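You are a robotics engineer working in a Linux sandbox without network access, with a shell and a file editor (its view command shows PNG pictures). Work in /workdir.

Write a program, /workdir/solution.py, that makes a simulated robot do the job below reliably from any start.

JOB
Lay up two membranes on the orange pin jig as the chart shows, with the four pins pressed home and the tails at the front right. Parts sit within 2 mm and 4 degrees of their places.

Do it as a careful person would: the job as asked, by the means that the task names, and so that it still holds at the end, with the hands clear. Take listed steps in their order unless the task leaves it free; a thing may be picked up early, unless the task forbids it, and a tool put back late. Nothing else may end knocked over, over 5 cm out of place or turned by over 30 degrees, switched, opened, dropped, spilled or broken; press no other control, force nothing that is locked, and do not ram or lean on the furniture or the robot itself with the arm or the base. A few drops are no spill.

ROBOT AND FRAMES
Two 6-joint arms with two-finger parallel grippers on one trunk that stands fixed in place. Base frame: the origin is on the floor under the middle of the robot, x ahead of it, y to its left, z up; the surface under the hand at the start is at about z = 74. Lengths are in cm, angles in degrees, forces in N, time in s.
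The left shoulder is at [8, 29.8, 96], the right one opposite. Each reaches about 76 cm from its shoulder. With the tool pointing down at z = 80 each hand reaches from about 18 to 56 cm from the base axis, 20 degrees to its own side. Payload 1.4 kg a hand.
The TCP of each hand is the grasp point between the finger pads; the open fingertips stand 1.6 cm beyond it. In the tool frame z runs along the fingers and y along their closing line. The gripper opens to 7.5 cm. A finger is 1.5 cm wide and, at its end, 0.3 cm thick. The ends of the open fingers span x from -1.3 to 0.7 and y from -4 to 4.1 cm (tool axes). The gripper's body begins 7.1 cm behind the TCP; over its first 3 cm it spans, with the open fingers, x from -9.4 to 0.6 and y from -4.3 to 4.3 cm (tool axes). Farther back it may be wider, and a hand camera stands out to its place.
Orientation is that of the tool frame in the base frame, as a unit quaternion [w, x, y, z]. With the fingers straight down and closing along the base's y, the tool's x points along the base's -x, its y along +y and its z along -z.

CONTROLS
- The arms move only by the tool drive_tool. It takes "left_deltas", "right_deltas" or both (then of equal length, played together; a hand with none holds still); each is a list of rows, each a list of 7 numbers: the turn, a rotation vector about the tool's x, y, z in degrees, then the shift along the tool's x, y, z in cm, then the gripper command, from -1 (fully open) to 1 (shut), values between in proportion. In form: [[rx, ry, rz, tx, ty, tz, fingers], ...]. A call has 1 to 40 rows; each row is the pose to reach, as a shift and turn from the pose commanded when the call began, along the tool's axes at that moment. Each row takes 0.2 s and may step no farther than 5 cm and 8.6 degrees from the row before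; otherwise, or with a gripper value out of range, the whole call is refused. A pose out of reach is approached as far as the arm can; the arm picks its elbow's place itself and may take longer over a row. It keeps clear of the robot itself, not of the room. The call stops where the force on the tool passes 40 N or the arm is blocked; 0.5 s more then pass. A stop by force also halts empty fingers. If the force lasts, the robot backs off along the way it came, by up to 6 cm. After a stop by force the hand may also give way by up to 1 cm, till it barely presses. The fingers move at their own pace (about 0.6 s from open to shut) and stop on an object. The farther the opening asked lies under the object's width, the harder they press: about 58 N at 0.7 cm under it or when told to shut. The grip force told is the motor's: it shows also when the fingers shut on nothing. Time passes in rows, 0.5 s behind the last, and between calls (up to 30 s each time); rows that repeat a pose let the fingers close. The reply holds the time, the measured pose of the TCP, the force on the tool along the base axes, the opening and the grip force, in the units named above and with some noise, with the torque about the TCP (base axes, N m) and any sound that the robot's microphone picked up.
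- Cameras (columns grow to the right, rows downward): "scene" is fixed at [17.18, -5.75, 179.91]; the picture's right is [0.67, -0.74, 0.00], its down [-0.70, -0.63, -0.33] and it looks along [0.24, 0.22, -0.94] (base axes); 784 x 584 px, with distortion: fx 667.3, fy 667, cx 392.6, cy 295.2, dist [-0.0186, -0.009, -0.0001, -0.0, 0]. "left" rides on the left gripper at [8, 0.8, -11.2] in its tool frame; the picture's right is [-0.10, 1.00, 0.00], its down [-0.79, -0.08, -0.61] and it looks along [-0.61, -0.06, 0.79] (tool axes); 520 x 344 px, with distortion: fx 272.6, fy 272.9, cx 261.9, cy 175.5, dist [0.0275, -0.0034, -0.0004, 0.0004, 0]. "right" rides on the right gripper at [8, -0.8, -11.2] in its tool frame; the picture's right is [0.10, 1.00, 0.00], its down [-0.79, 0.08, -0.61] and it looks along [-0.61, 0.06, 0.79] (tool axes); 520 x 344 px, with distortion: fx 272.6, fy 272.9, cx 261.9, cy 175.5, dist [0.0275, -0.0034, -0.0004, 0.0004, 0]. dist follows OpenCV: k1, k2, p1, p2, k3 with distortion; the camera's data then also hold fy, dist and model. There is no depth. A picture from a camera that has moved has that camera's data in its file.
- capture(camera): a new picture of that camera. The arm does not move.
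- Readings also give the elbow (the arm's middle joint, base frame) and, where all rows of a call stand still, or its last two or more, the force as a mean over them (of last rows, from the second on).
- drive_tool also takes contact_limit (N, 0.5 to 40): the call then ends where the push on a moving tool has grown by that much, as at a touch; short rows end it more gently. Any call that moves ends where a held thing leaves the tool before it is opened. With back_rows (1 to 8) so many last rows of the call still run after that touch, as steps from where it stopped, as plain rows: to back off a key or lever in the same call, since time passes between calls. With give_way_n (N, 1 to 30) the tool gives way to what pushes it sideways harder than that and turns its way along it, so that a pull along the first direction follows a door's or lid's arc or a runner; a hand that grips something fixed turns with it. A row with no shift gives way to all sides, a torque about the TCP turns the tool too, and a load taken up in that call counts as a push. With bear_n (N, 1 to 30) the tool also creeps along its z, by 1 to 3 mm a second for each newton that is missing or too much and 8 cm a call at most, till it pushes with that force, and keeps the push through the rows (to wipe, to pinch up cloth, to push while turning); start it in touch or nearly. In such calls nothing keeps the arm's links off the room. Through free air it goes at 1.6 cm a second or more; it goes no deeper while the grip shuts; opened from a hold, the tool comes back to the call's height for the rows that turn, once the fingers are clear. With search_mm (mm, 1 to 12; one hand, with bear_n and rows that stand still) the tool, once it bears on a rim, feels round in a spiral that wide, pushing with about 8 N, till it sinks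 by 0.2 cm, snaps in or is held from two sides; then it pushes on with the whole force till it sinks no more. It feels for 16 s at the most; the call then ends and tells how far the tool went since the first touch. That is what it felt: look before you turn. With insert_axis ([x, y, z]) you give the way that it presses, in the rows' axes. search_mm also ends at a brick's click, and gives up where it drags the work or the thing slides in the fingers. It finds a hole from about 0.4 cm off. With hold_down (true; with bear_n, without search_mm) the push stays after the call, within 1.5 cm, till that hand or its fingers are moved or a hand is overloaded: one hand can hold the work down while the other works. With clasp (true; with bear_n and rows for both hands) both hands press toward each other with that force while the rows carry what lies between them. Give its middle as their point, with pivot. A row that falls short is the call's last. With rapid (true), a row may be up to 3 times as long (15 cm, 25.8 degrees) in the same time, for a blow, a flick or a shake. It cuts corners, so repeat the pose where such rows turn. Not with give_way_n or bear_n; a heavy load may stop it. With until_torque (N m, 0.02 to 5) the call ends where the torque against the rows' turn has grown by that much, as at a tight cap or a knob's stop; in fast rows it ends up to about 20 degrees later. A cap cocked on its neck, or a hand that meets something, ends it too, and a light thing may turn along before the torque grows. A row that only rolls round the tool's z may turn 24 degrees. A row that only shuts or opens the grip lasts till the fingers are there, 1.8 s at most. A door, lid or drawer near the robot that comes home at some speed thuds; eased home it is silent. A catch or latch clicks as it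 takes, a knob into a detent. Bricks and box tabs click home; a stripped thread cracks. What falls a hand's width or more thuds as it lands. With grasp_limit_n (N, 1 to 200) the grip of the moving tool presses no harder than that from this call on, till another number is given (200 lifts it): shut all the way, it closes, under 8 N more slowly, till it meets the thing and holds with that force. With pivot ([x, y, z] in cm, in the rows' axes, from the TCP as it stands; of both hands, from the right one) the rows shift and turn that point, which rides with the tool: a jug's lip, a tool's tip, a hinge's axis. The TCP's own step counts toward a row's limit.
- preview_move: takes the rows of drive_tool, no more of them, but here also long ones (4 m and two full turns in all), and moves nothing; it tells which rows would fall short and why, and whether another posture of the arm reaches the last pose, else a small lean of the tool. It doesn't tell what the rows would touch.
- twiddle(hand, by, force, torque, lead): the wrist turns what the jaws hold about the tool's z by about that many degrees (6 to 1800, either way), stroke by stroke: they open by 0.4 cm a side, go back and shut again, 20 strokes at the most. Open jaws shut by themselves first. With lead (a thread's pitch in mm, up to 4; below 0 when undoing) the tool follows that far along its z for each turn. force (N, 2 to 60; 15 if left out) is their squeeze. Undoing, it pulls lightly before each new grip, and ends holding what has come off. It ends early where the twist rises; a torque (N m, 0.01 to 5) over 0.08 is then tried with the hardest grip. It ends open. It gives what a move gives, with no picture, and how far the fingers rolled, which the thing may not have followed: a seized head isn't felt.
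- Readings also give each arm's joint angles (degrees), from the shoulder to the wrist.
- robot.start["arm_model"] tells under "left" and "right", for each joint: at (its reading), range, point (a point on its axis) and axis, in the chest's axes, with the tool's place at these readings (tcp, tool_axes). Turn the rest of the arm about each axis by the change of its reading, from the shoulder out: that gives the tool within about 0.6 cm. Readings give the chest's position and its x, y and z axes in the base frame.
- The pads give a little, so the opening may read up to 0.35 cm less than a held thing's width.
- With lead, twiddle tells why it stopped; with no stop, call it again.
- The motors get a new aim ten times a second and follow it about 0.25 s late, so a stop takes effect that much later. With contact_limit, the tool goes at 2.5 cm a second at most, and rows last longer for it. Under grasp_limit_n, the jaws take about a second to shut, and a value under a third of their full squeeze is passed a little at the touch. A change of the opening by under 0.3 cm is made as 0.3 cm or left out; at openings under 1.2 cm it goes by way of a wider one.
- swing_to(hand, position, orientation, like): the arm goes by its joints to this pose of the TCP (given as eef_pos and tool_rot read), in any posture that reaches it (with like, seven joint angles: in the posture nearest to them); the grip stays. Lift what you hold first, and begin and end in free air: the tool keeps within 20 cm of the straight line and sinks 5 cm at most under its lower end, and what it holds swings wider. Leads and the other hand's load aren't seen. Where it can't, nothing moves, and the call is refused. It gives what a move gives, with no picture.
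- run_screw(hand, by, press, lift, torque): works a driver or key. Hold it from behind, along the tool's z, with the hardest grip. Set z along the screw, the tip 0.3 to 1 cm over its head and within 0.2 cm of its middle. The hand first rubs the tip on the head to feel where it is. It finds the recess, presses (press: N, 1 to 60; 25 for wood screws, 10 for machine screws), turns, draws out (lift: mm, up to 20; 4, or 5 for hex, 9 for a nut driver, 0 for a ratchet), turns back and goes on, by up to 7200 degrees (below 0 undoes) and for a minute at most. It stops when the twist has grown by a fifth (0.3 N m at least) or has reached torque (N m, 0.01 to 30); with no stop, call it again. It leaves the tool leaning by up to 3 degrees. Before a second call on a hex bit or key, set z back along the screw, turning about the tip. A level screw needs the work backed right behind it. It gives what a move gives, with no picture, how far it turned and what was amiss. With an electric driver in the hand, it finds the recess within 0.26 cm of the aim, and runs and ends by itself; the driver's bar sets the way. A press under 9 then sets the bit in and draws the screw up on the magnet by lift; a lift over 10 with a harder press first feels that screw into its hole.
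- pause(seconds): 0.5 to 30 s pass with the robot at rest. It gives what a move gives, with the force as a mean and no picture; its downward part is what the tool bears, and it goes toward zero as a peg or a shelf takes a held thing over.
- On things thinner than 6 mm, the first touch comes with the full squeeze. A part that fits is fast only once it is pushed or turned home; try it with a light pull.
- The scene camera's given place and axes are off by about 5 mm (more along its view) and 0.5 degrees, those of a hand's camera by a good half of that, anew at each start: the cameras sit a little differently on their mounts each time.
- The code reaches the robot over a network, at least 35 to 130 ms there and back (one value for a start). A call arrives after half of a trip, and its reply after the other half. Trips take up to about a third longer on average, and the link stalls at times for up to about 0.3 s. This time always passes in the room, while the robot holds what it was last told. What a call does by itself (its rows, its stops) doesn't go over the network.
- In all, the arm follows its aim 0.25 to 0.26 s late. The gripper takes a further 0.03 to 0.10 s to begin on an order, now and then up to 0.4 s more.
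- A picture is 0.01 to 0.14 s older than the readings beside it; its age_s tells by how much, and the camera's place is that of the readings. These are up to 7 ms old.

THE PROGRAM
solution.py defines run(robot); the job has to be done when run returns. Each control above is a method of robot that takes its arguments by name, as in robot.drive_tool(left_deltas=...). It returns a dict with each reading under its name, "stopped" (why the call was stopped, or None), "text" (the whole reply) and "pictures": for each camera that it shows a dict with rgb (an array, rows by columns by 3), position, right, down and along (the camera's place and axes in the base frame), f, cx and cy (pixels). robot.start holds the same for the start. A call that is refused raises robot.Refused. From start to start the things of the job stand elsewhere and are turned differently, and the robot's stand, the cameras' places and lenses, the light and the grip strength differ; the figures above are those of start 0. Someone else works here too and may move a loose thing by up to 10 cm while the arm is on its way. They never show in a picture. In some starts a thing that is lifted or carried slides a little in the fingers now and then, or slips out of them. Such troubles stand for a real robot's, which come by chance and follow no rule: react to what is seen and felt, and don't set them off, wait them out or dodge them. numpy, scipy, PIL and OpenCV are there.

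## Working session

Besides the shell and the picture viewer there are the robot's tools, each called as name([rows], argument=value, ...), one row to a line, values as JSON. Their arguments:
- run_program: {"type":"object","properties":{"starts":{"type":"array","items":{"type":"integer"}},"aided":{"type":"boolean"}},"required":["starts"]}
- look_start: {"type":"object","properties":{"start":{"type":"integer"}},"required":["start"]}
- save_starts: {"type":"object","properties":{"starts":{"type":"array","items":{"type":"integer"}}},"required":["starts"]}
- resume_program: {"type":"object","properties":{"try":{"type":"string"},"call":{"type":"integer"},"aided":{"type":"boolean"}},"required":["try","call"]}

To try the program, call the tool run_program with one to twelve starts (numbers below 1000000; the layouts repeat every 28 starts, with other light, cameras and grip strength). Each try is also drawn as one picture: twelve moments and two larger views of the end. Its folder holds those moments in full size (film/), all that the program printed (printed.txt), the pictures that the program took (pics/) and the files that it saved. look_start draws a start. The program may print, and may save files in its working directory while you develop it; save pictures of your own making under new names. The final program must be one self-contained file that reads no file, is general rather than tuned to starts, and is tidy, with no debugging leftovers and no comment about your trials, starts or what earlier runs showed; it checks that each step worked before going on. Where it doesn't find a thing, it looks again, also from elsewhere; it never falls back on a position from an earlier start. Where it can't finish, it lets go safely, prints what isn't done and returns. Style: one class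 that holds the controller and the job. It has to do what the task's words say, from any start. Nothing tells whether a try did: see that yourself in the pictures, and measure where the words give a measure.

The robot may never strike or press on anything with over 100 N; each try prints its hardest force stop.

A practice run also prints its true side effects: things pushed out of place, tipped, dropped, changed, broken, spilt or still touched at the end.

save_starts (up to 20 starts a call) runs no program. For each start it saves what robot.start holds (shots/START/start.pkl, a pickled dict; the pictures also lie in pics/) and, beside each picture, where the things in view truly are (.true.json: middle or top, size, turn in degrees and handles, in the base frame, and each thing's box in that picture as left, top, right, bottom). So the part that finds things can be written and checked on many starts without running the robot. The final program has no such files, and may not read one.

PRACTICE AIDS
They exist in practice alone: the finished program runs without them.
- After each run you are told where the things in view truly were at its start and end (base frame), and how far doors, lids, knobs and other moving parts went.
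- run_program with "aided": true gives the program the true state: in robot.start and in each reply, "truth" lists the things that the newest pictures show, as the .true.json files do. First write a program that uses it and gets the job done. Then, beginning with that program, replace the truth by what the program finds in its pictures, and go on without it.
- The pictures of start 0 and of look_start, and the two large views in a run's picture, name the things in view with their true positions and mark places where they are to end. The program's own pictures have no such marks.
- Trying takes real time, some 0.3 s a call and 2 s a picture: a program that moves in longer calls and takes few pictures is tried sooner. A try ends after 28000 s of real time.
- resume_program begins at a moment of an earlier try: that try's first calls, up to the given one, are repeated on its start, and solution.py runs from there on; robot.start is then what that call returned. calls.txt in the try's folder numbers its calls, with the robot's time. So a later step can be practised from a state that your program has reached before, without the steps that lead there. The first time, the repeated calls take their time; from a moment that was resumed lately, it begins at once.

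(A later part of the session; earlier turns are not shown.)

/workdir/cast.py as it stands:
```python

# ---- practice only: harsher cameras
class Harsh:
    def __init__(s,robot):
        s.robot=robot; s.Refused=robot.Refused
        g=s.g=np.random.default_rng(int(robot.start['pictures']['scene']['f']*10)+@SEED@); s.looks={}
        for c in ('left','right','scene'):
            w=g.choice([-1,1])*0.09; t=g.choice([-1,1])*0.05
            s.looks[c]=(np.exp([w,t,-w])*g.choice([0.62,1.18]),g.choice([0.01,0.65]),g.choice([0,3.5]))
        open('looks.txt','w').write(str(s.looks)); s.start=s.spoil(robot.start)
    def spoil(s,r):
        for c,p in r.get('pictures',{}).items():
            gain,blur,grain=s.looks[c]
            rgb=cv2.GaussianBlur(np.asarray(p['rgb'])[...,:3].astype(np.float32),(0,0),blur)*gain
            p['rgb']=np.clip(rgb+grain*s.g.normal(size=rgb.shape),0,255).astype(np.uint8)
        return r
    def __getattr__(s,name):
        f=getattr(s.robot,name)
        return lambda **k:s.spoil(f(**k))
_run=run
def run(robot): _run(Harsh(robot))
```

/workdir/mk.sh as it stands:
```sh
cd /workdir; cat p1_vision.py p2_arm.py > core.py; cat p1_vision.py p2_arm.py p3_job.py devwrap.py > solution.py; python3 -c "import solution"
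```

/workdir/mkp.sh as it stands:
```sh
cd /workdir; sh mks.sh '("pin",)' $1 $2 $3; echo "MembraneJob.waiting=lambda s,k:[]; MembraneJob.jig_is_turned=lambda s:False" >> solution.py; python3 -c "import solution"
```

run_program(starts=[140,141,143,144,145,146,147,148], aided=true)

```text
start 140: the program ran to its end; ended at 428 s after 348 calls; force stops 0; side effects: none; picture: runs/059_start140/film.png
truly, at the start (base frame, cm): pin jig middle [48.5, 19.0, 74.6], turned -90.0 degrees; clear keypad film middle [38.9, 49.0, 76.0], turned -115.0 degrees; green keypad film middle [47.1, 45.2, 76.0], turned -115.0 degrees; white spacer film middle [56.0, 43.1, 76.0], turned -115.0 degrees; white spacer film middle [39.4, -14.5, 76.0], turned -80.0 degrees; clear keypad film middle [48.6, -14.8, 76.0], turned -80.0 degrees; green keypad film middle [57.5, -13.2, 76.0], turned -80.0 degrees; register pin middle [31.4, 26.9, 75.7], turned -90.0 degrees; register pin middle [31.4, 23.5, 75.7], turned -90.0 degrees; register pin middle [31.4, 20.1, 75.7], turned -90.0 degrees; register pin middle [31.4, 16.7, 75.7], turned -90.0 degrees; pin block middle [31.4, 21.8, 74.6], turned -90.0 degrees; film rest middle [47.9, 46.9, 75.0], turned -115.0 degrees; film rest middle [48.3, -12.9, 75.0], turned -80.0 degrees
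truly, at the end (base frame, cm): pin jig middle [44.6, 17.8, 74.6], turned -88.0 degrees; clear keypad film middle [48.9, 17.2, 75.4], turned -88.0 degrees; green keypad film middle [48.9, 17.2, 75.2], turned -88.0 degrees; white spacer film middle [48.8, 19.1, 75.3], turned -88.0 degrees; white spacer film middle [40.4, 18.8, 75.3], turned -88.0 degrees; clear keypad film middle [40.4, 16.9, 75.4], turned -88.0 degrees; green keypad film middle [40.4, 16.9, 75.2], turned -88.0 degrees; register pin middle [49.8, 27.0, 75.7], turned -81.0 degrees; register pin middle [50.3, 11.2, 75.7], turned -106.0 degrees; register pin middle [41.4, 26.8, 75.7], turned -80.0 degrees; register pin middle [41.9, 11.0, 75.7], turned -115.0 degrees; film rest middle [47.9, 46.9, 75.0], turned -115.0 degrees; pin block middle [31.5, 22.0, 74.6], turned -90.0 degrees; digital scale tare button middle [56.2, -70.5, 97.9], slid to -0.0 (shut 0.0, open 0.2); digital scale middle [64.8, -65.0, 96.9], turned -90.0 degrees; door lever middle [8.9, 87.2, 102.1], turned to -0.0 degrees (shut 0.0, open 40.0)
truly, parts that move: door lever turns from 0 (shut) to 40 (open) degrees: -0 at the start, -0 to -0 on the way, -0 at the end; digital scale tare button slides from 0 (shut) to 2 (open) mm: -0 at the start, -0 to -0 on the way, -0 at the end

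start 141: the program ran to its end; ended at 446 s after 329 calls; force stops 0; side effects: none; picture: runs/059_start141/film.png
truly, at the start (base frame, cm): pin jig middle [53.5, -1.0, 74.6], turned -90.0 degrees; clear keypad film middle [38.1, 28.1, 76.0], turned -82.0 degrees; green keypad film middle [47.0, 29.4, 76.0], turned -82.0 degrees; white spacer film middle [55.7, 32.5, 76.0], turned -82.0 degrees; white spacer film middle [41.7, -27.5, 76.0], turned -99.0 degrees; clear keypad film middle [50.3, -30.9, 76.0], turned -99.0 degrees; green keypad film middle [59.1, -32.4, 76.0], turned -99.0 degrees; register pin middle [37.2, 6.4, 75.7], turned -95.0 degrees; register pin middle [37.0, 3.0, 75.7], turned -95.0 degrees; register pin middle [36.7, -0.4, 75.7], turned -95.0 degrees; register pin middle [36.4, -3.8, 75.7], turned -95.0 degrees; pin block middle [36.8, 1.3, 74.6], turned -95.0 degrees; film rest middle [50.6, -29.0, 75.0], turned -99.0 degrees; film rest middle [46.8, 31.3, 75.0], turned -82.0 degrees
truly, at the end (base frame, cm): pin jig middle [54.7, -0.6, 74.6], turned -88.0 degrees; clear keypad film middle [58.9, -1.1, 75.4], turned -88.0 degrees; green keypad film middle [58.9, -1.2, 75.2], turned -88.0 degrees; white spacer film middle [58.9, 0.7, 75.3], turned -88.0 degrees; white spacer film middle [50.4, 0.5, 75.3], turned -88.0 degrees; clear keypad film middle [50.5, -1.5, 75.4], turned -88.0 degrees; green keypad film middle [50.6, -1.5, 75.2], turned -88.0 degrees; register pin middle [59.9, 8.7, 75.7], turned -105.0 degrees; register pin middle [51.5, 8.4, 75.7], turned -107.0 degrees; register pin middle [52.0, -7.4, 75.7], turned -68.0 degrees; register pin middle [60.4, -7.1, 75.7], turned -69.0 degrees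; film rest middle [46.8, 31.3, 75.0], turned -82.0 degrees; film rest middle [48.1, -29.0, 75.0], turned -100.0 degrees

start 143: the program ran to its end; ended at 354 s after 292 calls; force stops 0; side effects: none; picture: runs/059_start143/film.png
truly, at the start (base frame, cm): pin jig middle [43.5, 9.0, 74.6], turned -90.0 degrees; clear keypad film middle [29.4, 36.8, 76.0], turned -89.0 degrees; green keypad film middle [38.4, 36.9, 76.0], turned -89.0 degrees; white spacer film middle [47.4, 39.0, 76.0], turned -89.0 degrees; white spacer film middle [36.1, -18.6, 76.0], turned -103.0 degrees; clear keypad film middle [44.4, -22.5, 76.0], turned -103.0 degrees; green keypad film middle [53.2, -24.6, 76.0], turned -103.0 degrees; register pin middle [29.2, 17.0, 75.7], turned -87.0 degrees; register pin middle [29.3, 13.6, 75.7], turned -87.0 degrees; register pin middle [29.5, 10.2, 75.7], turned -87.0 degrees; register pin middle [29.7, 6.8, 75.7], turned -87.0 degrees; pin block middle [29.4, 11.9, 74.6], turned -87.0 degrees; film rest middle [44.9, -20.7, 75.0], turned -103.0 degrees; film rest middle [38.4, 38.8, 75.0], turned -89.0 degrees; lay-up chart middle [71.7, 17.2, 87.3], turned -87.0 degrees
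truly, at the end (base frame, cm): pin jig middle [43.5, 9.0, 74.6], turned -90.0 degrees; clear keypad film middle [47.7, 8.3, 75.4], turned -90.0 degrees; green keypad film middle [47.7, 8.2, 75.2], turned -90.0 degrees; white spacer film middle [47.7, 10.1, 75.3], turned -90.0 degrees; white spacer film middle [39.3, 10.2, 75.3], turned -90.0 degrees; clear keypad film middle [39.3, 8.3, 75.4], turned -90.0 degrees; green keypad film middle [39.3, 8.3, 75.2], turned -90.0 degrees; register pin middle [40.6, 2.3, 75.7], turned -81.0 degrees; register pin middle [49.0, 18.1, 75.7], turned -65.0 degrees; register pin middle [49.0, 2.3, 75.7], turned -78.0 degrees; register pin middle [40.6, 18.1, 75.7], turned -60.0 degrees; film rest middle [38.4, 38.8, 75.0], turned -89.0 degrees; pin block middle [29.2, 11.8, 74.6], turned -87.0 degrees; film rest middle [44.9, -20.7, 75.0], turned -103.0 degrees

start 144: the program ran to its end; ended at 384 s after 263 calls; force stops 0; side effects: none; picture: runs/059_start144/film.png
truly, at the start (base frame, cm): pin jig middle [38.5, 19.0, 74.6], turned -90.0 degrees; clear keypad film middle [24.3, 49.3, 76.0], turned -107.0 degrees; green keypad film middle [32.9, 46.7, 76.0], turned -107.0 degrees; white spacer film middle [42.1, 45.9, 76.0], turned -107.0 degrees; white spacer film middle [33.4, -5.7, 76.0], turned -90.0 degrees; clear keypad film middle [42.4, -7.6, 76.0], turned -90.0 degrees; green keypad film middle [51.4, -7.5, 76.0], turned -90.0 degrees; register pin middle [23.8, 12.6, 75.7], turned -87.0 degrees; register pin middle [24.0, 9.2, 75.7], turned -87.0 degrees; register pin middle [24.2, 5.9, 75.7], turned -87.0 degrees; register pin middle [24.4, 2.5, 75.7], turned -87.0 degrees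; pin block middle [24.1, 7.5, 74.6], turned -87.0 degrees; film rest middle [42.4, -5.7, 75.0], turned -90.0 degrees; film rest middle [33.5, 48.5, 75.0], turned -107.0 degrees; lay-up chart middle [66.3, 14.9, 87.3], turned -89.0 degrees
truly, at the end (base frame, cm): pin jig middle [38.5, 19.0, 74.6], turned -90.0 degrees; clear keypad film middle [42.8, 18.3, 75.4], turned -90.0 degrees; green keypad film middle [42.7, 18.3, 75.2], turned -90.0 degrees; white spacer film middle [34.4, 20.2, 75.3], turned -90.0 degrees; white spacer film middle [42.7, 20.2, 75.3], turned -90.0 degrees; clear keypad film middle [34.3, 18.2, 75.4], turned -90.0 degrees; green keypad film middle [34.3, 18.3, 75.2], turned -90.0 degrees; register pin middle [35.6, 12.3, 75.7], turned -26.0 degrees; register pin middle [44.0, 12.3, 75.7], turned -33.0 degrees; register pin middle [35.6, 28.1, 75.7], turned -6.0 degrees; film rest middle [33.5, 48.5, 75.0], turned -107.0 degrees; digital scale middle [54.8, -65.0, 96.9], turned -90.0 degrees; pin block middle [24.1, 7.5, 74.6], turned -88.0 degrees; top tool chest drawer middle [46.5, -80.0, 86.3], slid to 0.0 (shut 0.0, open 37.5)
truly, parts that move: top tool chest drawer slides from 0 (shut) to 375 (open) mm: 0 at the start, 0 to 0 on the way, 0 at the end

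start 145: the program ran to its end; ended at 325 s after 270 calls; force stops 0; side effects: none; picture: runs/059_start145/film.png
truly, at the start (base frame, cm): pin jig middle [43.5, 9.0, 74.6], turned -90.0 degrees; clear keypad film middle [30.3, 38.9, 76.0], turned -104.0 degrees; green keypad film middle [39.0, 36.7, 76.0], turned -104.0 degrees; white spacer film middle [48.2, 36.4, 76.0], turned -104.0 degrees; white spacer film middle [41.0, -21.4, 76.0], turned -97.0 degrees; clear keypad film middle [49.7, -24.3, 76.0], turned -97.0 degrees; green keypad film middle [58.7, -25.4, 76.0], turned -97.0 degrees; register pin middle [28.6, 13.2, 75.7], turned -82.0 degrees; register pin middle [29.0, 9.8, 75.7], turned -82.0 degrees; register pin middle [29.5, 6.5, 75.7], turned -82.0 degrees; register pin middle [29.9, 3.1, 75.7], turned -82.0 degrees; pin block middle [29.3, 8.2, 74.6], turned -82.0 degrees; film rest middle [50.0, -22.4, 75.0], turned -97.0 degrees; film rest middle [39.5, 38.6, 75.0], turned -104.0 degrees
truly, at the end (base frame, cm): pin jig middle [43.5, 9.0, 74.6], turned -90.0 degrees; clear keypad film middle [47.7, 8.3, 75.4], turned -90.0 degrees; green keypad film middle [47.7, 8.3, 75.2], turned -90.0 degrees; white spacer film middle [47.8, 10.2, 75.3], turned -90.0 degrees; white spacer film middle [39.3, 10.2, 75.3], turned -90.0 degrees; clear keypad film middle [39.3, 8.3, 75.4], turned -90.0 degrees; green keypad film middle [39.3, 8.2, 75.2], turned -90.0 degrees; register pin middle [40.6, 2.3, 75.7], turned -68.0 degrees; register pin middle [49.0, 18.1, 75.7], turned -58.0 degrees; register pin middle [49.0, 2.3, 75.7], turned -71.0 degrees; register pin middle [40.6, 18.1, 75.7], turned -68.0 degrees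; film rest middle [39.5, 38.6, 75.0], turned -104.0 degrees; film rest middle [47.7, -23.2, 75.0], turned -96.0 degrees; door lever middle [3.9, 77.2, 102.1], turned to -0.0 degrees (shut 0.0, open 40.0); pin block middle [29.2, 8.1, 74.6], turned -82.0 degrees
truly, parts that move: door lever turns from 0 (shut) to 40 (open) degrees: -0 at the start, -0 to -0 on the way, -0 at the end

start 146: the program ran to its end; ended at 361 s after 276 calls; force stops 0; side effects: none; picture: runs/059_start146/film.png
truly, at the start (base frame, cm): pin jig middle [43.5, 14.0, 74.6], turned -90.0 degrees; clear keypad film middle [33.2, 44.3, 76.0], turned -89.0 degrees; green keypad film middle [42.2, 44.5, 76.0], turned -89.0 degrees; white spacer film middle [51.1, 46.5, 76.0], turned -89.0 degrees; white spacer film middle [34.5, -20.9, 76.0], turned -64.0 degrees; clear keypad film middle [43.4, -18.7, 76.0], turned -64.0 degrees; green keypad film middle [51.5, -14.8, 76.0], turned -64.0 degrees; register pin middle [28.5, 17.7, 75.7], turned -98.0 degrees; register pin middle [28.0, 14.3, 75.7], turned -98.0 degrees; register pin middle [27.6, 10.9, 75.7], turned -98.0 degrees; register pin middle [27.1, 7.5, 75.7], turned -98.0 degrees; pin block middle [27.8, 12.6, 74.6], turned -98.0 degrees; film rest middle [42.6, -17.0, 75.0], turned -64.0 degrees; film rest middle [42.2, 46.4, 75.0], turned -89.0 degrees; lay-up chart middle [70.8, 15.6, 87.3], turned -91.0 degrees
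truly, at the end (base frame, cm): pin jig middle [43.5, 14.0, 74.6], turned -90.0 degrees; clear keypad film middle [47.7, 13.3, 75.4], turned -90.0 degrees; green keypad film middle [47.7, 13.3, 75.2], turned -90.0 degrees; white spacer film middle [47.7, 15.2, 75.3], turned -90.0 degrees; white spacer film middle [39.3, 15.2, 75.3], turned -90.0 degrees; clear keypad film middle [39.3, 13.3, 75.4], turned -90.0 degrees; green keypad film middle [39.3, 13.3, 75.2], turned -90.0 degrees; register pin middle [49.0, 23.1, 75.7], turned -60.0 degrees; register pin middle [49.0, 7.3, 75.7], turned -73.0 degrees; register pin middle [40.6, 23.1, 75.7], turned -53.0 degrees; register pin middle [40.6, 7.3, 75.7], turned -66.0 degrees; film rest middle [42.2, 46.4, 75.0], turned -89.0 degrees; film rest middle [42.6, -17.0, 75.0], turned -64.0 degrees; pin block middle [27.7, 12.6, 74.6], turned -97.0 degrees; digital scale middle [59.8, -70.0, 96.9], turned -90.0 degrees

start 147: the program ran to its end; ended at 392 s after 272 calls; force stops 0; side effects: none; picture: runs/059_start147/film.png
truly, at the start (base frame, cm): pin jig middle [48.5, 9.0, 74.6], turned -90.0 degrees; clear keypad film middle [34.6, 42.4, 76.0], turned -118.0 degrees; green keypad film middle [42.5, 38.1, 76.0], turned -118.0 degrees; white spacer film middle [51.3, 35.5, 76.0], turned -118.0 degrees; white spacer film middle [36.9, -19.1, 76.0], turned -92.0 degrees; clear keypad film middle [45.8, -21.3, 76.0], turned -92.0 degrees; green keypad film middle [54.8, -21.7, 76.0], turned -92.0 degrees; register pin middle [33.3, 16.1, 75.7], turned -102.0 degrees; register pin middle [32.6, 12.8, 75.7], turned -102.0 degrees; register pin middle [31.9, 9.4, 75.7], turned -102.0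 degrees; register pin middle [31.3, 6.1, 75.7], turned -102.0 degrees; pin block middle [32.3, 11.1, 74.6], turned -102.0 degrees; film rest middle [43.4, 39.8, 75.0], turned -118.0 degrees; film rest middle [45.9, -19.4, 75.0], turned -92.0 degrees; lay-up chart middle [72.6, 11.0, 87.3], turned -82.0 degrees
truly, at the end (base frame, cm): pin jig middle [48.5, 8.9, 74.6], turned -90.0 degrees; clear keypad film middle [52.8, 8.2, 75.4], turned -90.0 degrees; green keypad film middle [52.8, 8.2, 75.2], turned -90.0 degrees; white spacer film middle [52.8, 10.1, 75.3], turned -90.0 degrees; white spacer film middle [44.3, 10.2, 75.3], turned -90.0 degrees; clear keypad film middle [44.3, 8.3, 75.4], turned -90.0 degrees; green keypad film middle [44.3, 8.3, 75.2], turned -90.0 degrees; register pin middle [54.0, 18.0, 75.7], turned -102.0 degrees; register pin middle [54.0, 2.2, 75.7], turned -101.0 degrees; register pin middle [45.6, 2.2, 75.7], turned -113.0 degrees; register pin middle [45.7, 18.0, 75.7], turned -106.0 degrees; film rest middle [43.4, 39.8, 75.0], turned -118.0 degrees; door lever middle [8.9, 77.2, 102.1], turned to -0.0 degrees (shut 0.0, open 40.0); film rest middle [45.9, -19.4, 75.0], turned -92.0 degrees
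truly, parts that move: door lever turns from 0 (shut) to 40 (open) degrees: -0 at the start, -0 to -0 on the way, -0 at the end

start 148: the program ran to its end; ended at 381 s after 292 calls; force stops 0; side effects: none; picture: runs/059_start148/film.png
truly, at the start (base frame, cm): pin jig middle [43.5, -1.0, 74.6], turned -90.0 degrees; clear keypad film middle [34.3, 27.7, 76.0], turned -101.0 degrees; green keypad film middle [43.1, 26.1, 76.0], turned -101.0 degrees; white spacer film middle [52.3, 26.3, 76.0], turned -101.0 degrees; white spacer film middle [28.7, -26.7, 76.0], turned -93.0 degrees; clear keypad film middle [37.6, -29.0, 76.0], turned -93.0 degrees; green keypad film middle [46.6, -29.5, 76.0], turned -93.0 degrees; register pin middle [30.8, 8.0, 75.7], turned -91.0 degrees; register pin middle [30.7, 4.6, 75.7], turned -91.0 degrees; register pin middle [30.7, 1.2, 75.7], turned -91.0 degrees; register pin middle [30.7, -2.2, 75.7], turned -91.0 degrees; pin block middle [30.7, 2.9, 74.6], turned -91.0 degrees; film rest middle [37.7, -27.1, 75.0], turned -93.0 degrees; film rest middle [43.5, 27.9, 75.0], turned -101.0 degrees; lay-up chart middle [69.9, -0.6, 87.3], turned -88.0 degrees
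truly, at the end (base frame, cm): pin jig middle [43.6, -1.0, 74.6], turned -90.0 degrees; clear keypad film middle [39.4, -1.7, 75.4], turned -90.0 degrees; green keypad film middle [47.7, -1.7, 75.2], turned -90.0 degrees; white spacer film middle [39.4, 0.2, 75.3], turned -90.0 degrees; white spacer film middle [47.7, 0.2, 75.3], turned -90.0 degrees; clear keypad film middle [47.8, -1.7, 75.4], turned -90.0 degrees; green keypad film middle [39.4, -1.6, 75.2], turned -90.0 degrees; register pin middle [40.7, 8.1, 75.7], turned -77.0 degrees; register pin middle [40.7, -7.7, 75.7], turned -97.0 degrees; register pin middle [49.1, 8.1, 75.7], turned -114.0 degrees; register pin middle [49.1, -7.7, 75.7], turned -97.0 degrees; film rest middle [37.7, -27.1, 75.0], turned -93.0 degrees; film rest middle [43.5, 27.9, 75.0], turned -101.0 degrees
```

```bash
cd /workdir && python3 chk.py 59 | cut -c1-250; grep -h "Done\|Not done" runs/059*/out.txt | sort | uniq -c; grep -n "peck\|home\|pressed" runs/059_start144/out.txt | cut -c1-160 | head -20; ls runs/059_start144/film; cat runs/059_start144/looks.txt
```

```text
059_start140 346 cpu 71 pecks 7 plans 6 165:ease-rest 176:ease-jig
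059_start141 327 cpu 90 pecks 10 plans 6 64:mf 75:mf 157:ease-rest 222:notlaid
059_start143 290 cpu 56 pecks 7 plans 6 
059_start144 261 cpu 75 pecks 7 plans 6 
059_start145 268 cpu 42 pecks 5 plans 6 137:mf 139:ease-rest
059_start146 274 cpu 50 pecks 4 plans 6 
059_start147 270 cpu 80 pecks 4 plans 7 
059_start148 290 cpu 53 pecks 4 plans 7 181:slipped-white 184:notlaid 186:notlaid 188:notlaid 198:mf
      8 Done: both membranes are laid up.
31:39 pecked [ 0.02 -0.03 -0.29] [-1.8, -0.5, 4.8]
34:41 pressed True [ 0.01 -0.04 -1.  ]
49:66 pecked [-0.   -0.2   0.01] [3.9, -1.8, 4.9]
51:68 pecked [ 0.   -0.19  0.01] [2.7, -0.3, 11.0]
55:72 pecked [-0.03  0.13  0.04] [-1.7, -0.7, 1.7]
57:74 pecked [-0.    0.   -0.22] [0.2, 0.4, 4.0]
60:76 pressed True [-0.   -0.01 -1.  ]
73:97 pecked [ 0.01  0.   -0.29] [-0.5, 0.1, 5.0]
76:99 pressed True [ 0.01  0.   -1.  ]
90:122 pecked [-0.02 -0.03 -0.28] [-3.3, 1.7, 4.7]
93:124 pressed True [-0.02 -0.03 -1.02]
00_0s.png
01_28s.png
02_54s.png
03_80s.png
04_102s.png
05_121s.png
06_151s.png
07_180s.png
08_222s.png
09_280s.png
10_331s.png
11_384s.png
{'left': (array([1.29, 1.12, 1.08]), np.float64(0.65), np.float64(3.5)), 'right': (array([0.57, 0.65, 0.68]), np.float64(0.65), np.float64(0.0)), 'scene': (array([1.29, 1.24, 1.08]), np.float64(0.65), np.float64(0.0))}
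```

View /workdir/runs/059_start144/film.png

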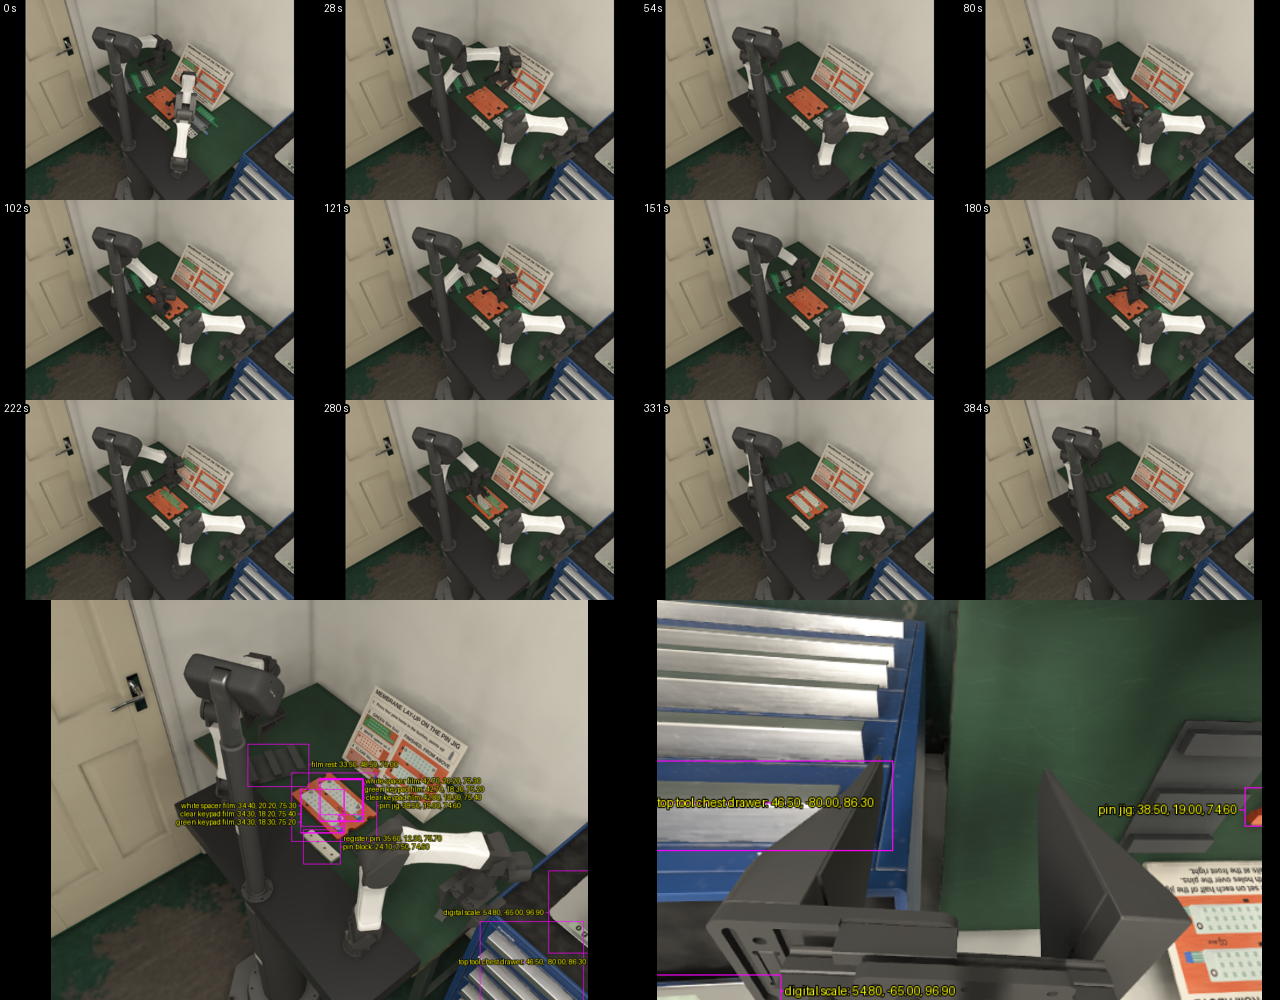

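```bash
cd /workdir && sh mkp.sh 7 2 16 && sed "s/@SEED@/2/" cast.py >> solution.py && python3 -c "import solution" && tail -25 solution.py | head -8; cat mks.sh
```

```text
            ld.left-=len(path)
    _drive(self,hand,goal,width,step,wait,**o)
MembraneJob.drive=_stress
MembraneJob.waiting=lambda s,k:[]; MembraneJob.jig_is_turned=lambda s:False

# ---- practice only: harsher cameras
class Harsh:
    def __init__(s,robot):
# sh mks.sh KINDS SEED LO HI
cd /workdir; sh mk.sh; sed "s/@KINDS@/$1/; s/@SEED@/$2/; s/@LO@/$3/; s/@HI@/$4/" stress.py >> solution.py; python3 -c "import solution"
```

run_program(starts=[149,150,151,152], aided=true)

```text
start 149: the program ran to its end; ended at 2869 s after 1627 calls; force stops 0; side effects: none; picture: runs/060_start149/film.png
truly, at the start (base frame, cm): pin jig middle [51.5, 10.2, 74.6], turned -80.0 degrees; clear keypad film middle [38.5, 37.1, 76.0], turned -86.0 degrees; green keypad film middle [47.5, 37.7, 76.0], turned -86.0 degrees; white spacer film middle [56.4, 40.2, 76.0], turned -86.0 degrees; white spacer film middle [39.1, -19.0, 76.0], turned -87.0 degrees; clear keypad film middle [48.1, -20.4, 76.0], turned -87.0 degrees; green keypad film middle [57.1, -19.9, 76.0], turned -87.0 degrees; register pin middle [35.5, 5.4, 75.7], turned -92.0 degrees; register pin middle [35.4, 2.0, 75.7], turned -92.0 degrees; register pin middle [35.3, -1.4, 75.7], turned -92.0 degrees; register pin middle [35.2, -4.8, 75.7], turned -92.0 degrees; pin block middle [35.4, 0.3, 74.6], turned -92.0 degrees; film rest middle [48.0, -18.5, 75.0], turned -87.0 degrees; film rest middle [47.4, 39.6, 75.0], turned -86.0 degrees
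truly, at the end (base frame, cm): pin jig middle [52.1, 9.8, 74.6], turned -79.0 degrees; clear keypad film middle [38.5, 37.1, 76.0], turned -86.0 degrees; green keypad film middle [47.5, 37.7, 76.0], turned -86.0 degrees; white spacer film middle [56.4, 40.2, 76.0], turned -86.0 degrees; white spacer film middle [39.1, -19.0, 76.0], turned -87.0 degrees; clear keypad film middle [48.1, -20.4, 76.0], turned -87.0 degrees; green keypad film middle [57.1, -19.9, 76.0], turned -87.0 degrees; register pin middle [55.7, 19.8, 75.7], turned -81.0 degrees; register pin middle [58.7, 4.3, 75.7], turned -104.0 degrees; register pin middle [35.3, -1.1, 75.7], turned -96.0 degrees; register pin middle [47.0, 18.6, 75.6], turned -105.0 degrees; film rest middle [47.4, 39.6, 75.0], turned -86.0 degrees; film rest middle [48.0, -18.5, 75.0], turned -87.0 degrees
Stopped: a pin could not be set
Not done: pins to press home: 1; green films to lay: 2; white films to lay: 2; clear films to lay: 2

start 150: the program ran to its end; ended at 1053 s after 899 calls; force stops 0; side effects: none; picture: runs/060_start150/film.png
truly, at the start (base frame, cm): pin jig middle [43.5, 14.0, 74.6], turned -90.0 degrees; clear keypad film middle [29.0, 45.5, 76.0], turned -103.0 degrees; green keypad film middle [37.8, 43.4, 76.0], turned -103.0 degrees; white spacer film middle [47.0, 43.2, 76.0], turned -103.0 degrees; white spacer film middle [37.0, -12.4, 76.0], turned -124.0 degrees; clear keypad film middle [43.4, -19.0, 76.0], turned -124.0 degrees; green keypad film middle [50.9, -24.1, 76.0], turned -124.0 degrees; register pin middle [30.0, 21.5, 75.7], turned -96.0 degrees; register pin middle [29.6, 18.1, 75.7], turned -96.0 degrees; register pin middle [29.2, 14.7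, 75.7], turned -96.0 degrees; register pin middle [28.9, 11.4, 75.7], turned -96.0 degrees; pin block middle [29.4, 16.4, 74.6], turned -96.0 degrees; film rest middle [38.2, 45.3, 75.0], turned -103.0 degrees; film rest middle [44.5, -17.4, 75.0], turned -124.0 degrees; lay-up chart middle [68.7, 18.9, 87.3], turned -95.0 degrees
truly, at the end (base frame, cm): pin jig middle [43.6, 14.0, 74.6], turned -90.0 degrees; clear keypad film middle [29.0, 45.5, 76.0], turned -103.0 degrees; green keypad film middle [37.8, 43.4, 76.0], turned -103.0 degrees; white spacer film middle [47.0, 43.2, 76.0], turned -103.0 degrees; white spacer film middle [37.0, -12.4, 76.0], turned -124.0 degrees; clear keypad film middle [43.4, -19.0, 76.0], turned -124.0 degrees; green keypad film middle [50.9, -24.1, 76.0], turned -124.0 degrees; register pin middle [49.1, 23.1, 75.7], turned -108.0 degrees; register pin middle [49.1, 7.3, 75.7], turned -100.0 degrees; register pin middle [40.7, 23.1, 75.7], turned -54.0 degrees; register pin middle [40.7, 7.3, 75.7], turned -173.0 degrees; film rest middle [38.2, 45.3, 75.0], turned -103.0 degrees; pin block middle [29.2, 16.4, 74.6], turned -96.0 degrees; digital scale middle [59.8, -70.0, 96.9], turned -90.0 degrees; film rest middle [44.5, -17.4, 75.0], turned -124.0 degrees
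Not done: green films to lay: 2; white films to lay: 2; clear films to lay: 2

start 151: the program ran to its end; ended at 452 s after 333 calls; force stops 0; side effects: none; picture: runs/060_start151/film.png
truly, at the start (base frame, cm): pin jig middle [43.5, 14.0, 74.6], turned -90.0 degrees; clear keypad film middle [28.2, 40.8, 76.0], turned -81.0 degrees; green keypad film middle [37.1, 42.3, 76.0], turned -81.0 degrees; white spacer film middle [45.7, 45.6, 76.0], turned -81.0 degrees; white spacer film middle [32.5, -10.6, 76.0], turned -116.0 degrees; clear keypad film middle [39.8, -16.3, 76.0], turned -116.0 degrees; green keypad film middle [47.9, -20.2, 76.0], turned -116.0 degrees; register pin middle [26.6, 23.0, 75.7], turned -90.0 degrees; register pin middle [26.6, 19.6, 75.7], turned -90.0 degrees; register pin middle [26.6, 16.2, 75.7], turned -90.0 degrees; register pin middle [26.6, 12.8, 75.7], turned -90.0 degrees; film rest middle [40.6, -14.6, 75.0], turned -116.0 degrees; pin block middle [26.6, 17.9, 74.6], turned -90.0 degrees; film rest middle [36.8, 44.2, 75.0], turned -81.0 degrees
truly, at the end (base frame, cm): pin jig middle [43.7, 14.0, 74.6], turned -90.0 degrees; clear keypad film middle [28.2, 40.8, 76.0], turned -81.0 degrees; green keypad film middle [37.1, 42.3, 76.0], turned -81.0 degrees; white spacer film middle [45.7, 45.6, 76.0], turned -81.0 degrees; white spacer film middle [32.5, -10.6, 76.0], turned -116.0 degrees; clear keypad film middle [39.8, -16.3, 76.0], turned -116.0 degrees; green keypad film middle [47.9, -20.2, 76.0], turned -116.0 degrees; register pin middle [40.8, 23.1, 75.7], turned -100.0 degrees; register pin middle [40.8, 7.4, 75.7], turned 129.0 degrees; register pin middle [49.2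, 23.1, 75.7], turned -81.0 degrees; register pin middle [49.2, 7.3, 75.7], turned 139.0 degrees; film rest middle [36.8, 44.2, 75.0], turned -81.0 degrees; pin block middle [26.6, 17.9, 74.6], turned -90.0 degrees; film rest middle [40.6, -14.6, 75.0], turned -116.0 degrees
Not done: green films to lay: 2; white films to lay: 2; clear films to lay: 2

start 152: the program ran to its end; ended at 503 s after 359 calls; force stops 0; side effects: none; picture: runs/060_start152/film.png
truly, at the start (base frame, cm): pin jig middle [48.5, 4.0, 74.6], turned -90.0 degrees; clear keypad film middle [32.8, 30.9, 76.0], turned -91.0 degrees; green keypad film middle [41.8, 30.8, 76.0], turned -91.0 degrees; white spacer film middle [50.8, 32.6, 76.0], turned -91.0 degrees; white spacer film middle [34.7, -25.1, 76.0], turned -100.0 degrees; clear keypad film middle [43.3, -28.5, 76.0], turned -100.0 degrees; green keypad film middle [52.1, -30.1, 76.0], turned -100.0 degrees; register pin middle [31.5, 7.1, 75.7], turned -94.0 degrees; register pin middle [31.3, 3.7, 75.7], turned -94.0 degrees; register pin middle [31.1, 0.3, 75.7], turned -94.0 degrees; register pin middle [30.9, -3.1, 75.7], turned -94.0 degrees; pin block middle [31.2, 2.0, 74.6], turned -94.0 degrees; film rest middle [43.6, -26.7, 75.0], turned -100.0 degrees; film rest middle [41.8, 32.7, 75.0], turned -91.0 degrees; lay-up chart middle [71.3, 14.8, 87.3], turned -87.0 degrees
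truly, at the end (base frame, cm): pin jig middle [48.3, 3.7, 74.6], turned -90.0 degrees; clear keypad film middle [32.8, 30.9, 76.0], turned -91.0 degrees; green keypad film middle [41.8, 30.8, 76.0], turned -91.0 degrees; white spacer film middle [50.8, 32.6, 76.0], turned -91.0 degrees; white spacer film middle [34.7, -25.1, 76.0], turned -100.0 degrees; clear keypad film middle [43.3, -28.5, 76.0], turned -100.0 degrees; green keypad film middle [52.1, -30.1, 76.0], turned -100.0 degrees; register pin middle [53.8, 12.8, 75.7], turned 120.0 degrees; register pin middle [45.4, 12.8, 75.7], turned -68.0 degrees; register pin middle [45.5, -2.9, 75.7], turned -44.0 degrees; register pin middle [53.8, -3.0, 75.7], turned -111.0 degrees; film rest middle [41.8, 32.7, 75.0], turned -91.0 degrees; film rest middle [43.6, -26.7, 75.0], turned -100.0 degrees
Not done: green films to lay: 2; white films to lay: 2; clear films to lay: 2
```

```bash
cd /workdir && cat runs/060_start149/looks.txt; echo; grep -v " measure \(left\|right\)\| stray \|   #" runs/060_start149/out.txt | cut -c1-130 | head -90; sed -n 866,1005p p3_job.py
```

```text
{'left': (array([1.29, 1.24, 1.08]), np.float64(0.01), np.float64(3.5)), 'right': (array([0.57, 0.65, 0.68]), np.float64(0.01), np.float64(0.0)), 'scene': (array([0.68, 0.65, 0.57]), np.float64(0.65), np.float64(0.0))}
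3 survey jig (np.float64(1.0), np.float64(1.0), array([52.66, 10.64, 75.41]), -79.61410806860387)
3 survey white (np.float64(1.0), np.float64(1.0), array([57.46, 40.45, 76.53]), -86.48889069970944)
3 survey white (np.float64(1.0), np.float64(1.0), array([ 40.18, -18.33,  76.67]), -86.55685200082773)
3 survey green (np.float64(1.0), np.float64(1.0), array([ 58.21, -17.42,  76.16]), -86.60965804891725)
3 survey green (np.float64(0.97), np.float64(1.0), array([48.5 , 39.84, 76.56]), -86.47507124579997)
3 survey clear (np.float64(0.96), np.float64(1.0), array([ 49.16, -17.86,  76.46]), -86.71379025277857)
3 survey clear (np.float64(0.9), np.float64(1.0), array([39.48, 39.03, 77.13]), -86.5488543311173)
3 survey block (np.float64(1.0), np.float64(1.0), array([36.55,  0.79, 75.87]), 87.77911783190356)
9 pin plan 0 block left 10 5.1 -0.0
15 approached 2 -0.06 0.02 [-0.53 -0.25 -0.51] False [-3.5, 3.5, 1.9]
17 pin [ 0.25 -0.03  2.95] [-0.17  0.   -0.99] 0.65
21 dropped pin [46.33 12.96 78.93]
22 slipped pin 0.0 [46.1  13.   81.94]
27 examine pin [ 0.11 -0.1 ] [46.38 13.06 75.2 ] 0
31 examine pin [ 0.08 -0.05] [46.5  13.09 75.2 ] 0
37 examine pin [-0.03 -0.18] [45.57 -0.58 75.2 ] -0
42 examine pin [ 0.14 -0.06] [48.22 -3.05 75.2 ] 0
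50 examine fallen [0.18 0.5 ] [46.54 -0.83 75.2 ] -118
50 lying left 6.0 [ 0.  -0.   1.6] tilt 0 [46.49 10.92 76.8 ] 0
53 measure fallen 0.07 [45.88 -2.06 75.2 ] -86
55 measure fallen 0.12 [45.45 -2.59 75.2 ] -78
57 measure fallen 0.06 [44.97 -1.72 74.  ] -166
57 approached 2 -0.07 0.13 [-0.54 -0.16 -0.01] False [-5.1, 4.1, 1.6]
59 gripped 0.0 [ 0.05 -0.26  0.02] [-0.1   0.22 -0.26] up -0.02 [0.13, 0.05, 0.01]
60 slipped pin 0.0 [45.91 -1.64 77.  ]
66 examine fallen [0.07 0.35] [46.39 -0.76 75.2 ] -118
66 lying left 6.0 [ 0.  -0.   1.6] tilt 0 [46.38 11.03 76.8 ] 0
69 measure fallen 0.06 [45.81 -2.11 75.2 ] -86
71 measure fallen 0.21 [45.44 -2.56 75.2 ] -80
73 measure fallen 0.15 [45.34 -2.64 74.  ] -44
75 measure fallen 0.11 [44.61 -0.39 74.  ] 150
75 approached 3 0.34 0.38 [ 0.74  0.05 -0.1 ] True [-6.0, 4.4, 0.7]
77 gripped 0.07 [ 0.08 -0.16  0.07] [-0.03  0.01 -0.13] up -0.07 [0.18, 0.06, -0.03]
78 slipped pin 0.07 [46.02 -1.76 77.01]
84 examine pin [ 0.15 -0.09] [45.88 -0.52 75.2 ] 0
88 examine pin [0.1  0.08] [46.22 -1.96 75.2 ] -0
95 examine fallen [0.03 0.35] [46.19 -2.59 75.2 ] 124
95 lying left 7.0 [ 0.41 -0.    1.67] tilt 15 [53.34 12.12 76.87] 15
97 measure fallen 0.06 [47.12 -3.67 75.2 ] -172
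99 measure fallen 0.22 [45.87 -2.31 75.2 ] 104
101 measure fallen 0.08 [47.23 -3.67 75.2 ] -152
101 approached 2 0.07 0.04 [ 0.07 -0.22  0.25] False [-0.8, 1.2, 1.7]
103 gripped 0.0 [-0.04 -0.03  0.  ] [0.08 0.03 0.25] up 0.01 [0.04, 0.03, -0.01]
104 slipped pin 0.0 [45.88 -2.7  77.16]
110 examine fallen [0.15 0.16] [47.71 -2.56 75.2 ] -134
114 examine pin [0.18 0.12] [46.14 -1.81 75.2 ] 0
121 examine pin [ 0.   -0.04] [44.38  4.85 75.2 ] -0
127 examine pin [ 0.1 -0.1] [48.08 -3.19 75.2 ] 0
137 examine pin [-0.26 -0.42] [42.14 12.9  74.  ] -0
142 measure failed right jig (np.float64(0.32075471698113206), np.int64(85))
142 examine fallen [0.14 0.2 ] [46.6 -1.1 75.2] -118
149 examine pin [ 0.09 -0.11] [43.45 12.77 75.2 ] -0
154 examine fallen [0.12 0.38] [49.7  -2.25 75.2 ] -34
154 lying left 7.8 [-0.41  0.    1.67] tilt 15 [46.44 10.45 76.87] 15
157 measure fallen 0.08 [50.69 -2.66 75.2 ] 42
159 measure fallen 0.47 [48.22 -2.56 75.2 ] -108
161 measure fallen 0.25 [48.59 -2.2  75.2 ] 124
161 approached 2 0.09 0.04 [ 0.02 -0.35  0.39] False [-3.8, 4.0, 1.5]
163 gripped 0.0 [-0.17 -0.14  0.02] [ 0.28 -0.31  0.46] up 0.02 [0.08, 0.14, -0.02]
164 slipped pin 0.0 [49.07 -3.02 77.21]
170 examine pin [ 0.11 -0.06] [45.82 -0.5  75.2 ] 0
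174 examine fallen [0.13 0.19] [46.58 -0.56 75.2 ] -118
181 examine pin [ 0.01 -0.07] [48.87  0.63 75.2 ] 0
186 examine pin [ 0.11 -0.04] [45.96 -0.92 75.2 ] 0
194 examine pin [-0.17 -0.25] [36.51  8.01 74.  ] 0
200 examine fallen [0.13 0.34] [46.52 -0.41 75.2 ] -116
200 lying left 6.0 [ 0.  -0.   1.6] tilt 0 [46.54 10.86 76.8 ] 0
203 measure fallen 0.05 [45.58 -1.85 75.2 ] -70
205 measure fallen 0.11 [45.62 -1.89 75.2 ] 110
207 measure fallen 0.07 [45.33 -2.47 74.  ] 164
207 approached 2 0.05 0.15 [ 0.05 -0.09 -0.38] False [0.8, 1.0, 1.1]
209 gripped 0.0 [-0.08  0.02  0.04] [-0.07  0.11 -0.39] up -0.04 [0.11, -0.07, -0.02]
210 slipped pin 0.0 [45.94 -0.99 77.12]
215 examine pin [ 0.05 -0.19] [45.68 -0.12 75.2 ] -0
219 examine pin [ 0.05 -0.05] [45.53 -0.38 75.2 ] -0
226 examine pin [ 0.02 -0.2 ] [48.76  0.49 75.2 ] 0
231 examine pin [ 0.1  -0.04] [46.04 -0.94 75.2 ] 0
239 examine pin [-0.13 -0.33] [35.11  7.93 74.  ] 0
243 examine pin [0.12 0.02] [46.09 -2.17 75.2 ] -0
249 examine pin [0.38 0.24] [46.15 13.16 75.2 ] -0
249 pin plan 0 pin left 10 0 -0.5
251 measure pin 0.25 [46.41 12.76 75.2 ] 0
253 measure pin 0.29 [46.76 12.62 75.2 ] 0
255 measure pin 0.34 [46.29 12.87 75.2 ] 0
255 approached 2 0.07 0.10 [-0.1  -0.16  0.12] False [-0.6, 0.1, 2.2]
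256 pin [0.33 0.08 2.97] [-0.17  0.   -0.98] 0.65
266 over bush [0. 0.] [ 0.03 -0.04  0.3 ]
268 pecked [0.03 0.04 0.03] [7.4, -1.5, 7.0]
270 pecked [0.03 0.04 0.04] [-6.8, 1.6, 8.1]
276 over bush [-0.05 -0.1 ] [-0.08 -0.13  0.28]
        choices = []
        for aside in range(-105, 106, 15):
            heading = bearing(hand.arm, place) + aside
            goals = [place @ grip_pose(0, height, heading, pitch) for height in (0.5, 3.5)]
            cost = abs(aside) / 90 + self.strain(hand, goals, PIN_GAP)
            if part and part.kind == "block":
                cost += abs(np.cos(np.radians(heading)))
            elif part:
                cost += 10 * (self.room(goals[0], PIN_GAP, 0.3, part).min() < 0)
            choices.append((cost, heading))
        return min(choices)

    def plan_pin(self, bush):
        """The easiest way to bring a pin to a bush; one that stands loose comes before those in the block."""
        sources = [(pin, 0, shift(z=PIN_DEPTH)) for pin in self.known("pin")]
        plans, sources = [], sources or [(self.part("block"), x, shift(x)) for x in self.sockets]
        for hand, pitch in itertools.product(self.hands, (0, 10, 20, 28, 35)):
            cost = self.pin_heading(hand, self.part("jig").frame @ bush, pitch)[0] + abs(pitch - 10) / 10
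            for part, socket, waist in sources if np.isfinite(cost) else ():
                extra, heading = self.pin_heading(hand, part.frame @ waist, pitch, part)
                plans.append(SimpleNamespace(cost=cost + extra - 0.5 * (not hand.parked), hand=hand, pitch=pitch,
                                             part=part, socket=socket, grip=waist @ grip_pose(0, 0.5, heading, pitch)))
        return min((plan for plan in plans if np.isfinite(plan.cost)), key=lambda plan: plan.cost, default=None)

    def take_pin(self, plan):
        """Grip a standing pin and lift it."""
        hand, part = plan.hand, plan.part
        if not self.approach(hand, part, plan.grip, PIN_GAP):
            return
        self.drive(hand, width=0, wait=3, grasp_limit_n=FULL_SQUEEZE)
        if part.kind == "block":
            self.sockets.remove(plan.socket)
            self.measure(hand, part)
        else:
            self.forget(part)
        if not self.holds(hand, "pin"):
            self.note("empty", self.opening(hand))
            self.lost = part.frame if part.kind == "pin" else None
            self.let_go(hand, PIN_GAP)
            return
        foot = part.frame @ shift(plan.socket, 0, -PIN_DEPTH * (part.kind == "block"))
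        held = inv(self.tool(hand)) @ foot
        self.note("pin", held[:3, 3], held[:3, 2], self.opening(hand))
        held = shift(held[0, 3], 0, held[2, 3]) @ turn(y=np.degrees(np.arctan2(held[0, 2], held[2, 2])))
        spot = CLEAN_SPOTS[0] @ turn(z=self.pin_heading(hand, self.part("jig").frame @ CLEAN_SPOTS[0], plan.pitch)[1])
        hand.load = SimpleNamespace(kind="pin", frame=held, origin=spot @ inv(held))
        self.rise(hand, 2.5)

    def press_pin(self, hand, bush, pitch):
        """Feel the held pin into a bush and press it till it snaps home."""
        jig, pin = self.part("jig"), hand.load
        heading = self.pin_heading(hand, jig.frame @ bush, pitch)[1]
        spots = np.array(list(itertools.product(np.linspace(-0.5, 0.5, 21), repeat=2)))
        doubt = spots @ turn(z=heading)[:2, :2] / (0.22, 0.13)      # the jaws centre the pin in one direction only
        chances = 1 / (1 + (doubt ** 2).sum(1)) ** 2

        def over(spot, height):
            return jig.frame @ bush @ level(*spot, height, heading) @ inv(pin.frame)

        def touches():
            return self.state[hand.name + "_force"][2] > 20

        def look():
            if not (hand.load and self.measure(hand, jig)):
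                return None
            place = (inv(jig.frame @ bush) @ self.tool(hand) @ pin.frame)[:3, 3]
            if place[2] > 0.15 and touches():       # the pin has slid out of the fingers a little
                pin.frame, place[2] = pin.frame @ shift(z=-place[2]), 0
            return place

        self.travel(hand, over((0, 0), CARRY_Z - PLATE_Z))
        foot = look()
        if foot is None or norm(foot[:2]) > 3:
            return False
        for attempt in range(2 * TRIES):
            spot = spots[chances.argmax()]
            for height in (1.3, 0.5, 0.3, 0.25, 0.2, 0.2)[attempt > 0:]:
                if foot is None or foot[2] < -0.15 or (0.08 < foot[2] < 0.5 and norm(foot[:2] - spot) < 0.1):
                    break
                self.drive(hand, over(spot, height), step=1.5, wait=1)
                foot = look()
            self.note("over bush", spot, foot)
            for _ in range(2):
                if foot is not None and foot[2] > -0.15 and not touches():
                    self.drive(hand, over(spot, -0.35), step=0.3, wait=1)
                    foot = look()
                    self.note("pecked", foot, self.state[hand.name + "_force"])
            if foot is None:
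                return False
            if foot[2] < -0.15 or attempt % 4 == 3:
                self.press(hand, PIN_PUSH, wait=9, search_mm=4 if foot[2] < -0.15 else 7)
                snapped = "snap" in self.state["text"]
                foot = look()
                self.note("pressed", snapped, foot)
                if foot is None or snapped or foot[2] < 0.15 - PIN_DEPTH:
                    return snapped or foot is not None
            chances *= 1 - 0.9 * np.exp(-((spots - foot[:2]) ** 2).sum(1) / 0.13 ** 2)
            self.rise(hand, 1.2 - foot[2])
            foot = look()
        return False

    def bring_pin(self, index):
        """Take a standing pin to a bush; True if it is home there."""
        plan = self.plan_pin(BUSHES[index])
        if plan is None:
            if not self.nudge_jig(self.nearer_hand(self.part("jig").frame @ BUSHES[index]).shoulder):
                raise RuntimeError("a pin is out of reach")
            return False
        hand = plan.hand
        self.note("pin plan", index, plan.part.kind, hand.name, plan.pitch, plan.socket, round(plan.cost, 1))
        self.take_pin(plan)
        if hand.load and self.press_pin(hand, BUSHES[index], plan.pitch):
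            self.pins.append(index)
            self.let_go(hand, PIN_GAP)
            self.lost = None
        elif hand.load:
            self.put_down(hand)
            self.look_at(hand, self.part("jig"))
        return index in self.pins

    def set_pin(self, index):
        """Get a pin home in this bush, wherever it has to be fetched from."""
        for _ in range(3 * TRIES):
            for pin in self.known(*PINS):
                pin.misses += 1
                if pin.misses > 2:
                    self.forget(pin)
                    self.lost = pin.frame
            if self.lost is not None or not (self.sockets or self.known(*PINS)):
                self.look_for_pin()
            elif self.known("fallen"):
                self.move_fallen(self.part("fallen"))
            elif self.bring_pin(index):
                return
        raise RuntimeError("a pin could not be set")

    # ------------------------------------------------------------ films

    def half(self, index):
        return self.part("jig").frame @ shift(*HALVES[index])
```

```bash
cd /workdir && python3 show.py 60_149 3 0.9 24 26 29 31 48 50; grep -n "pressed\|dropped\|pin plan" runs/060_start149/out.txt | cut -c1-100 | tail -32
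```

```text
11:9 pin plan 0 block left 10 5.1 -0.0
18:21 dropped pin [46.33 12.96 78.93]
192:249 pin plan 0 pin left 10 0 -0.5
233:298 pressed True [-0.04 -0.17 -0.99]
234:300 pin plan 1 block left 28 -1.7 1.8
241:312 dropped pin [35.82 -1.64 78.71]
367:498 pin plan 1 block left 28 1.7 1.8
384:522 pressed True [ 0.04  0.06 -1.  ]
385:524 pin plan 2 block left 10 -5.1 0.0
392:537 dropped pin [40.49  4.24 78.64]
397:543 pin plan 2 pin left 10 0 -0.5
416:566 pressed False [-0.12  0.25 -1.26]
439:596 pin plan 3 pin right 20 0 1.0
509:698 pin plan 3 pin left 20 0 0.5
574:780 pin plan 3 pin left 20 0 1.0
654:892 pin plan 3 pin left 20 0 1.0
682:928 pin plan 3 pin left 20 0 1.0
```

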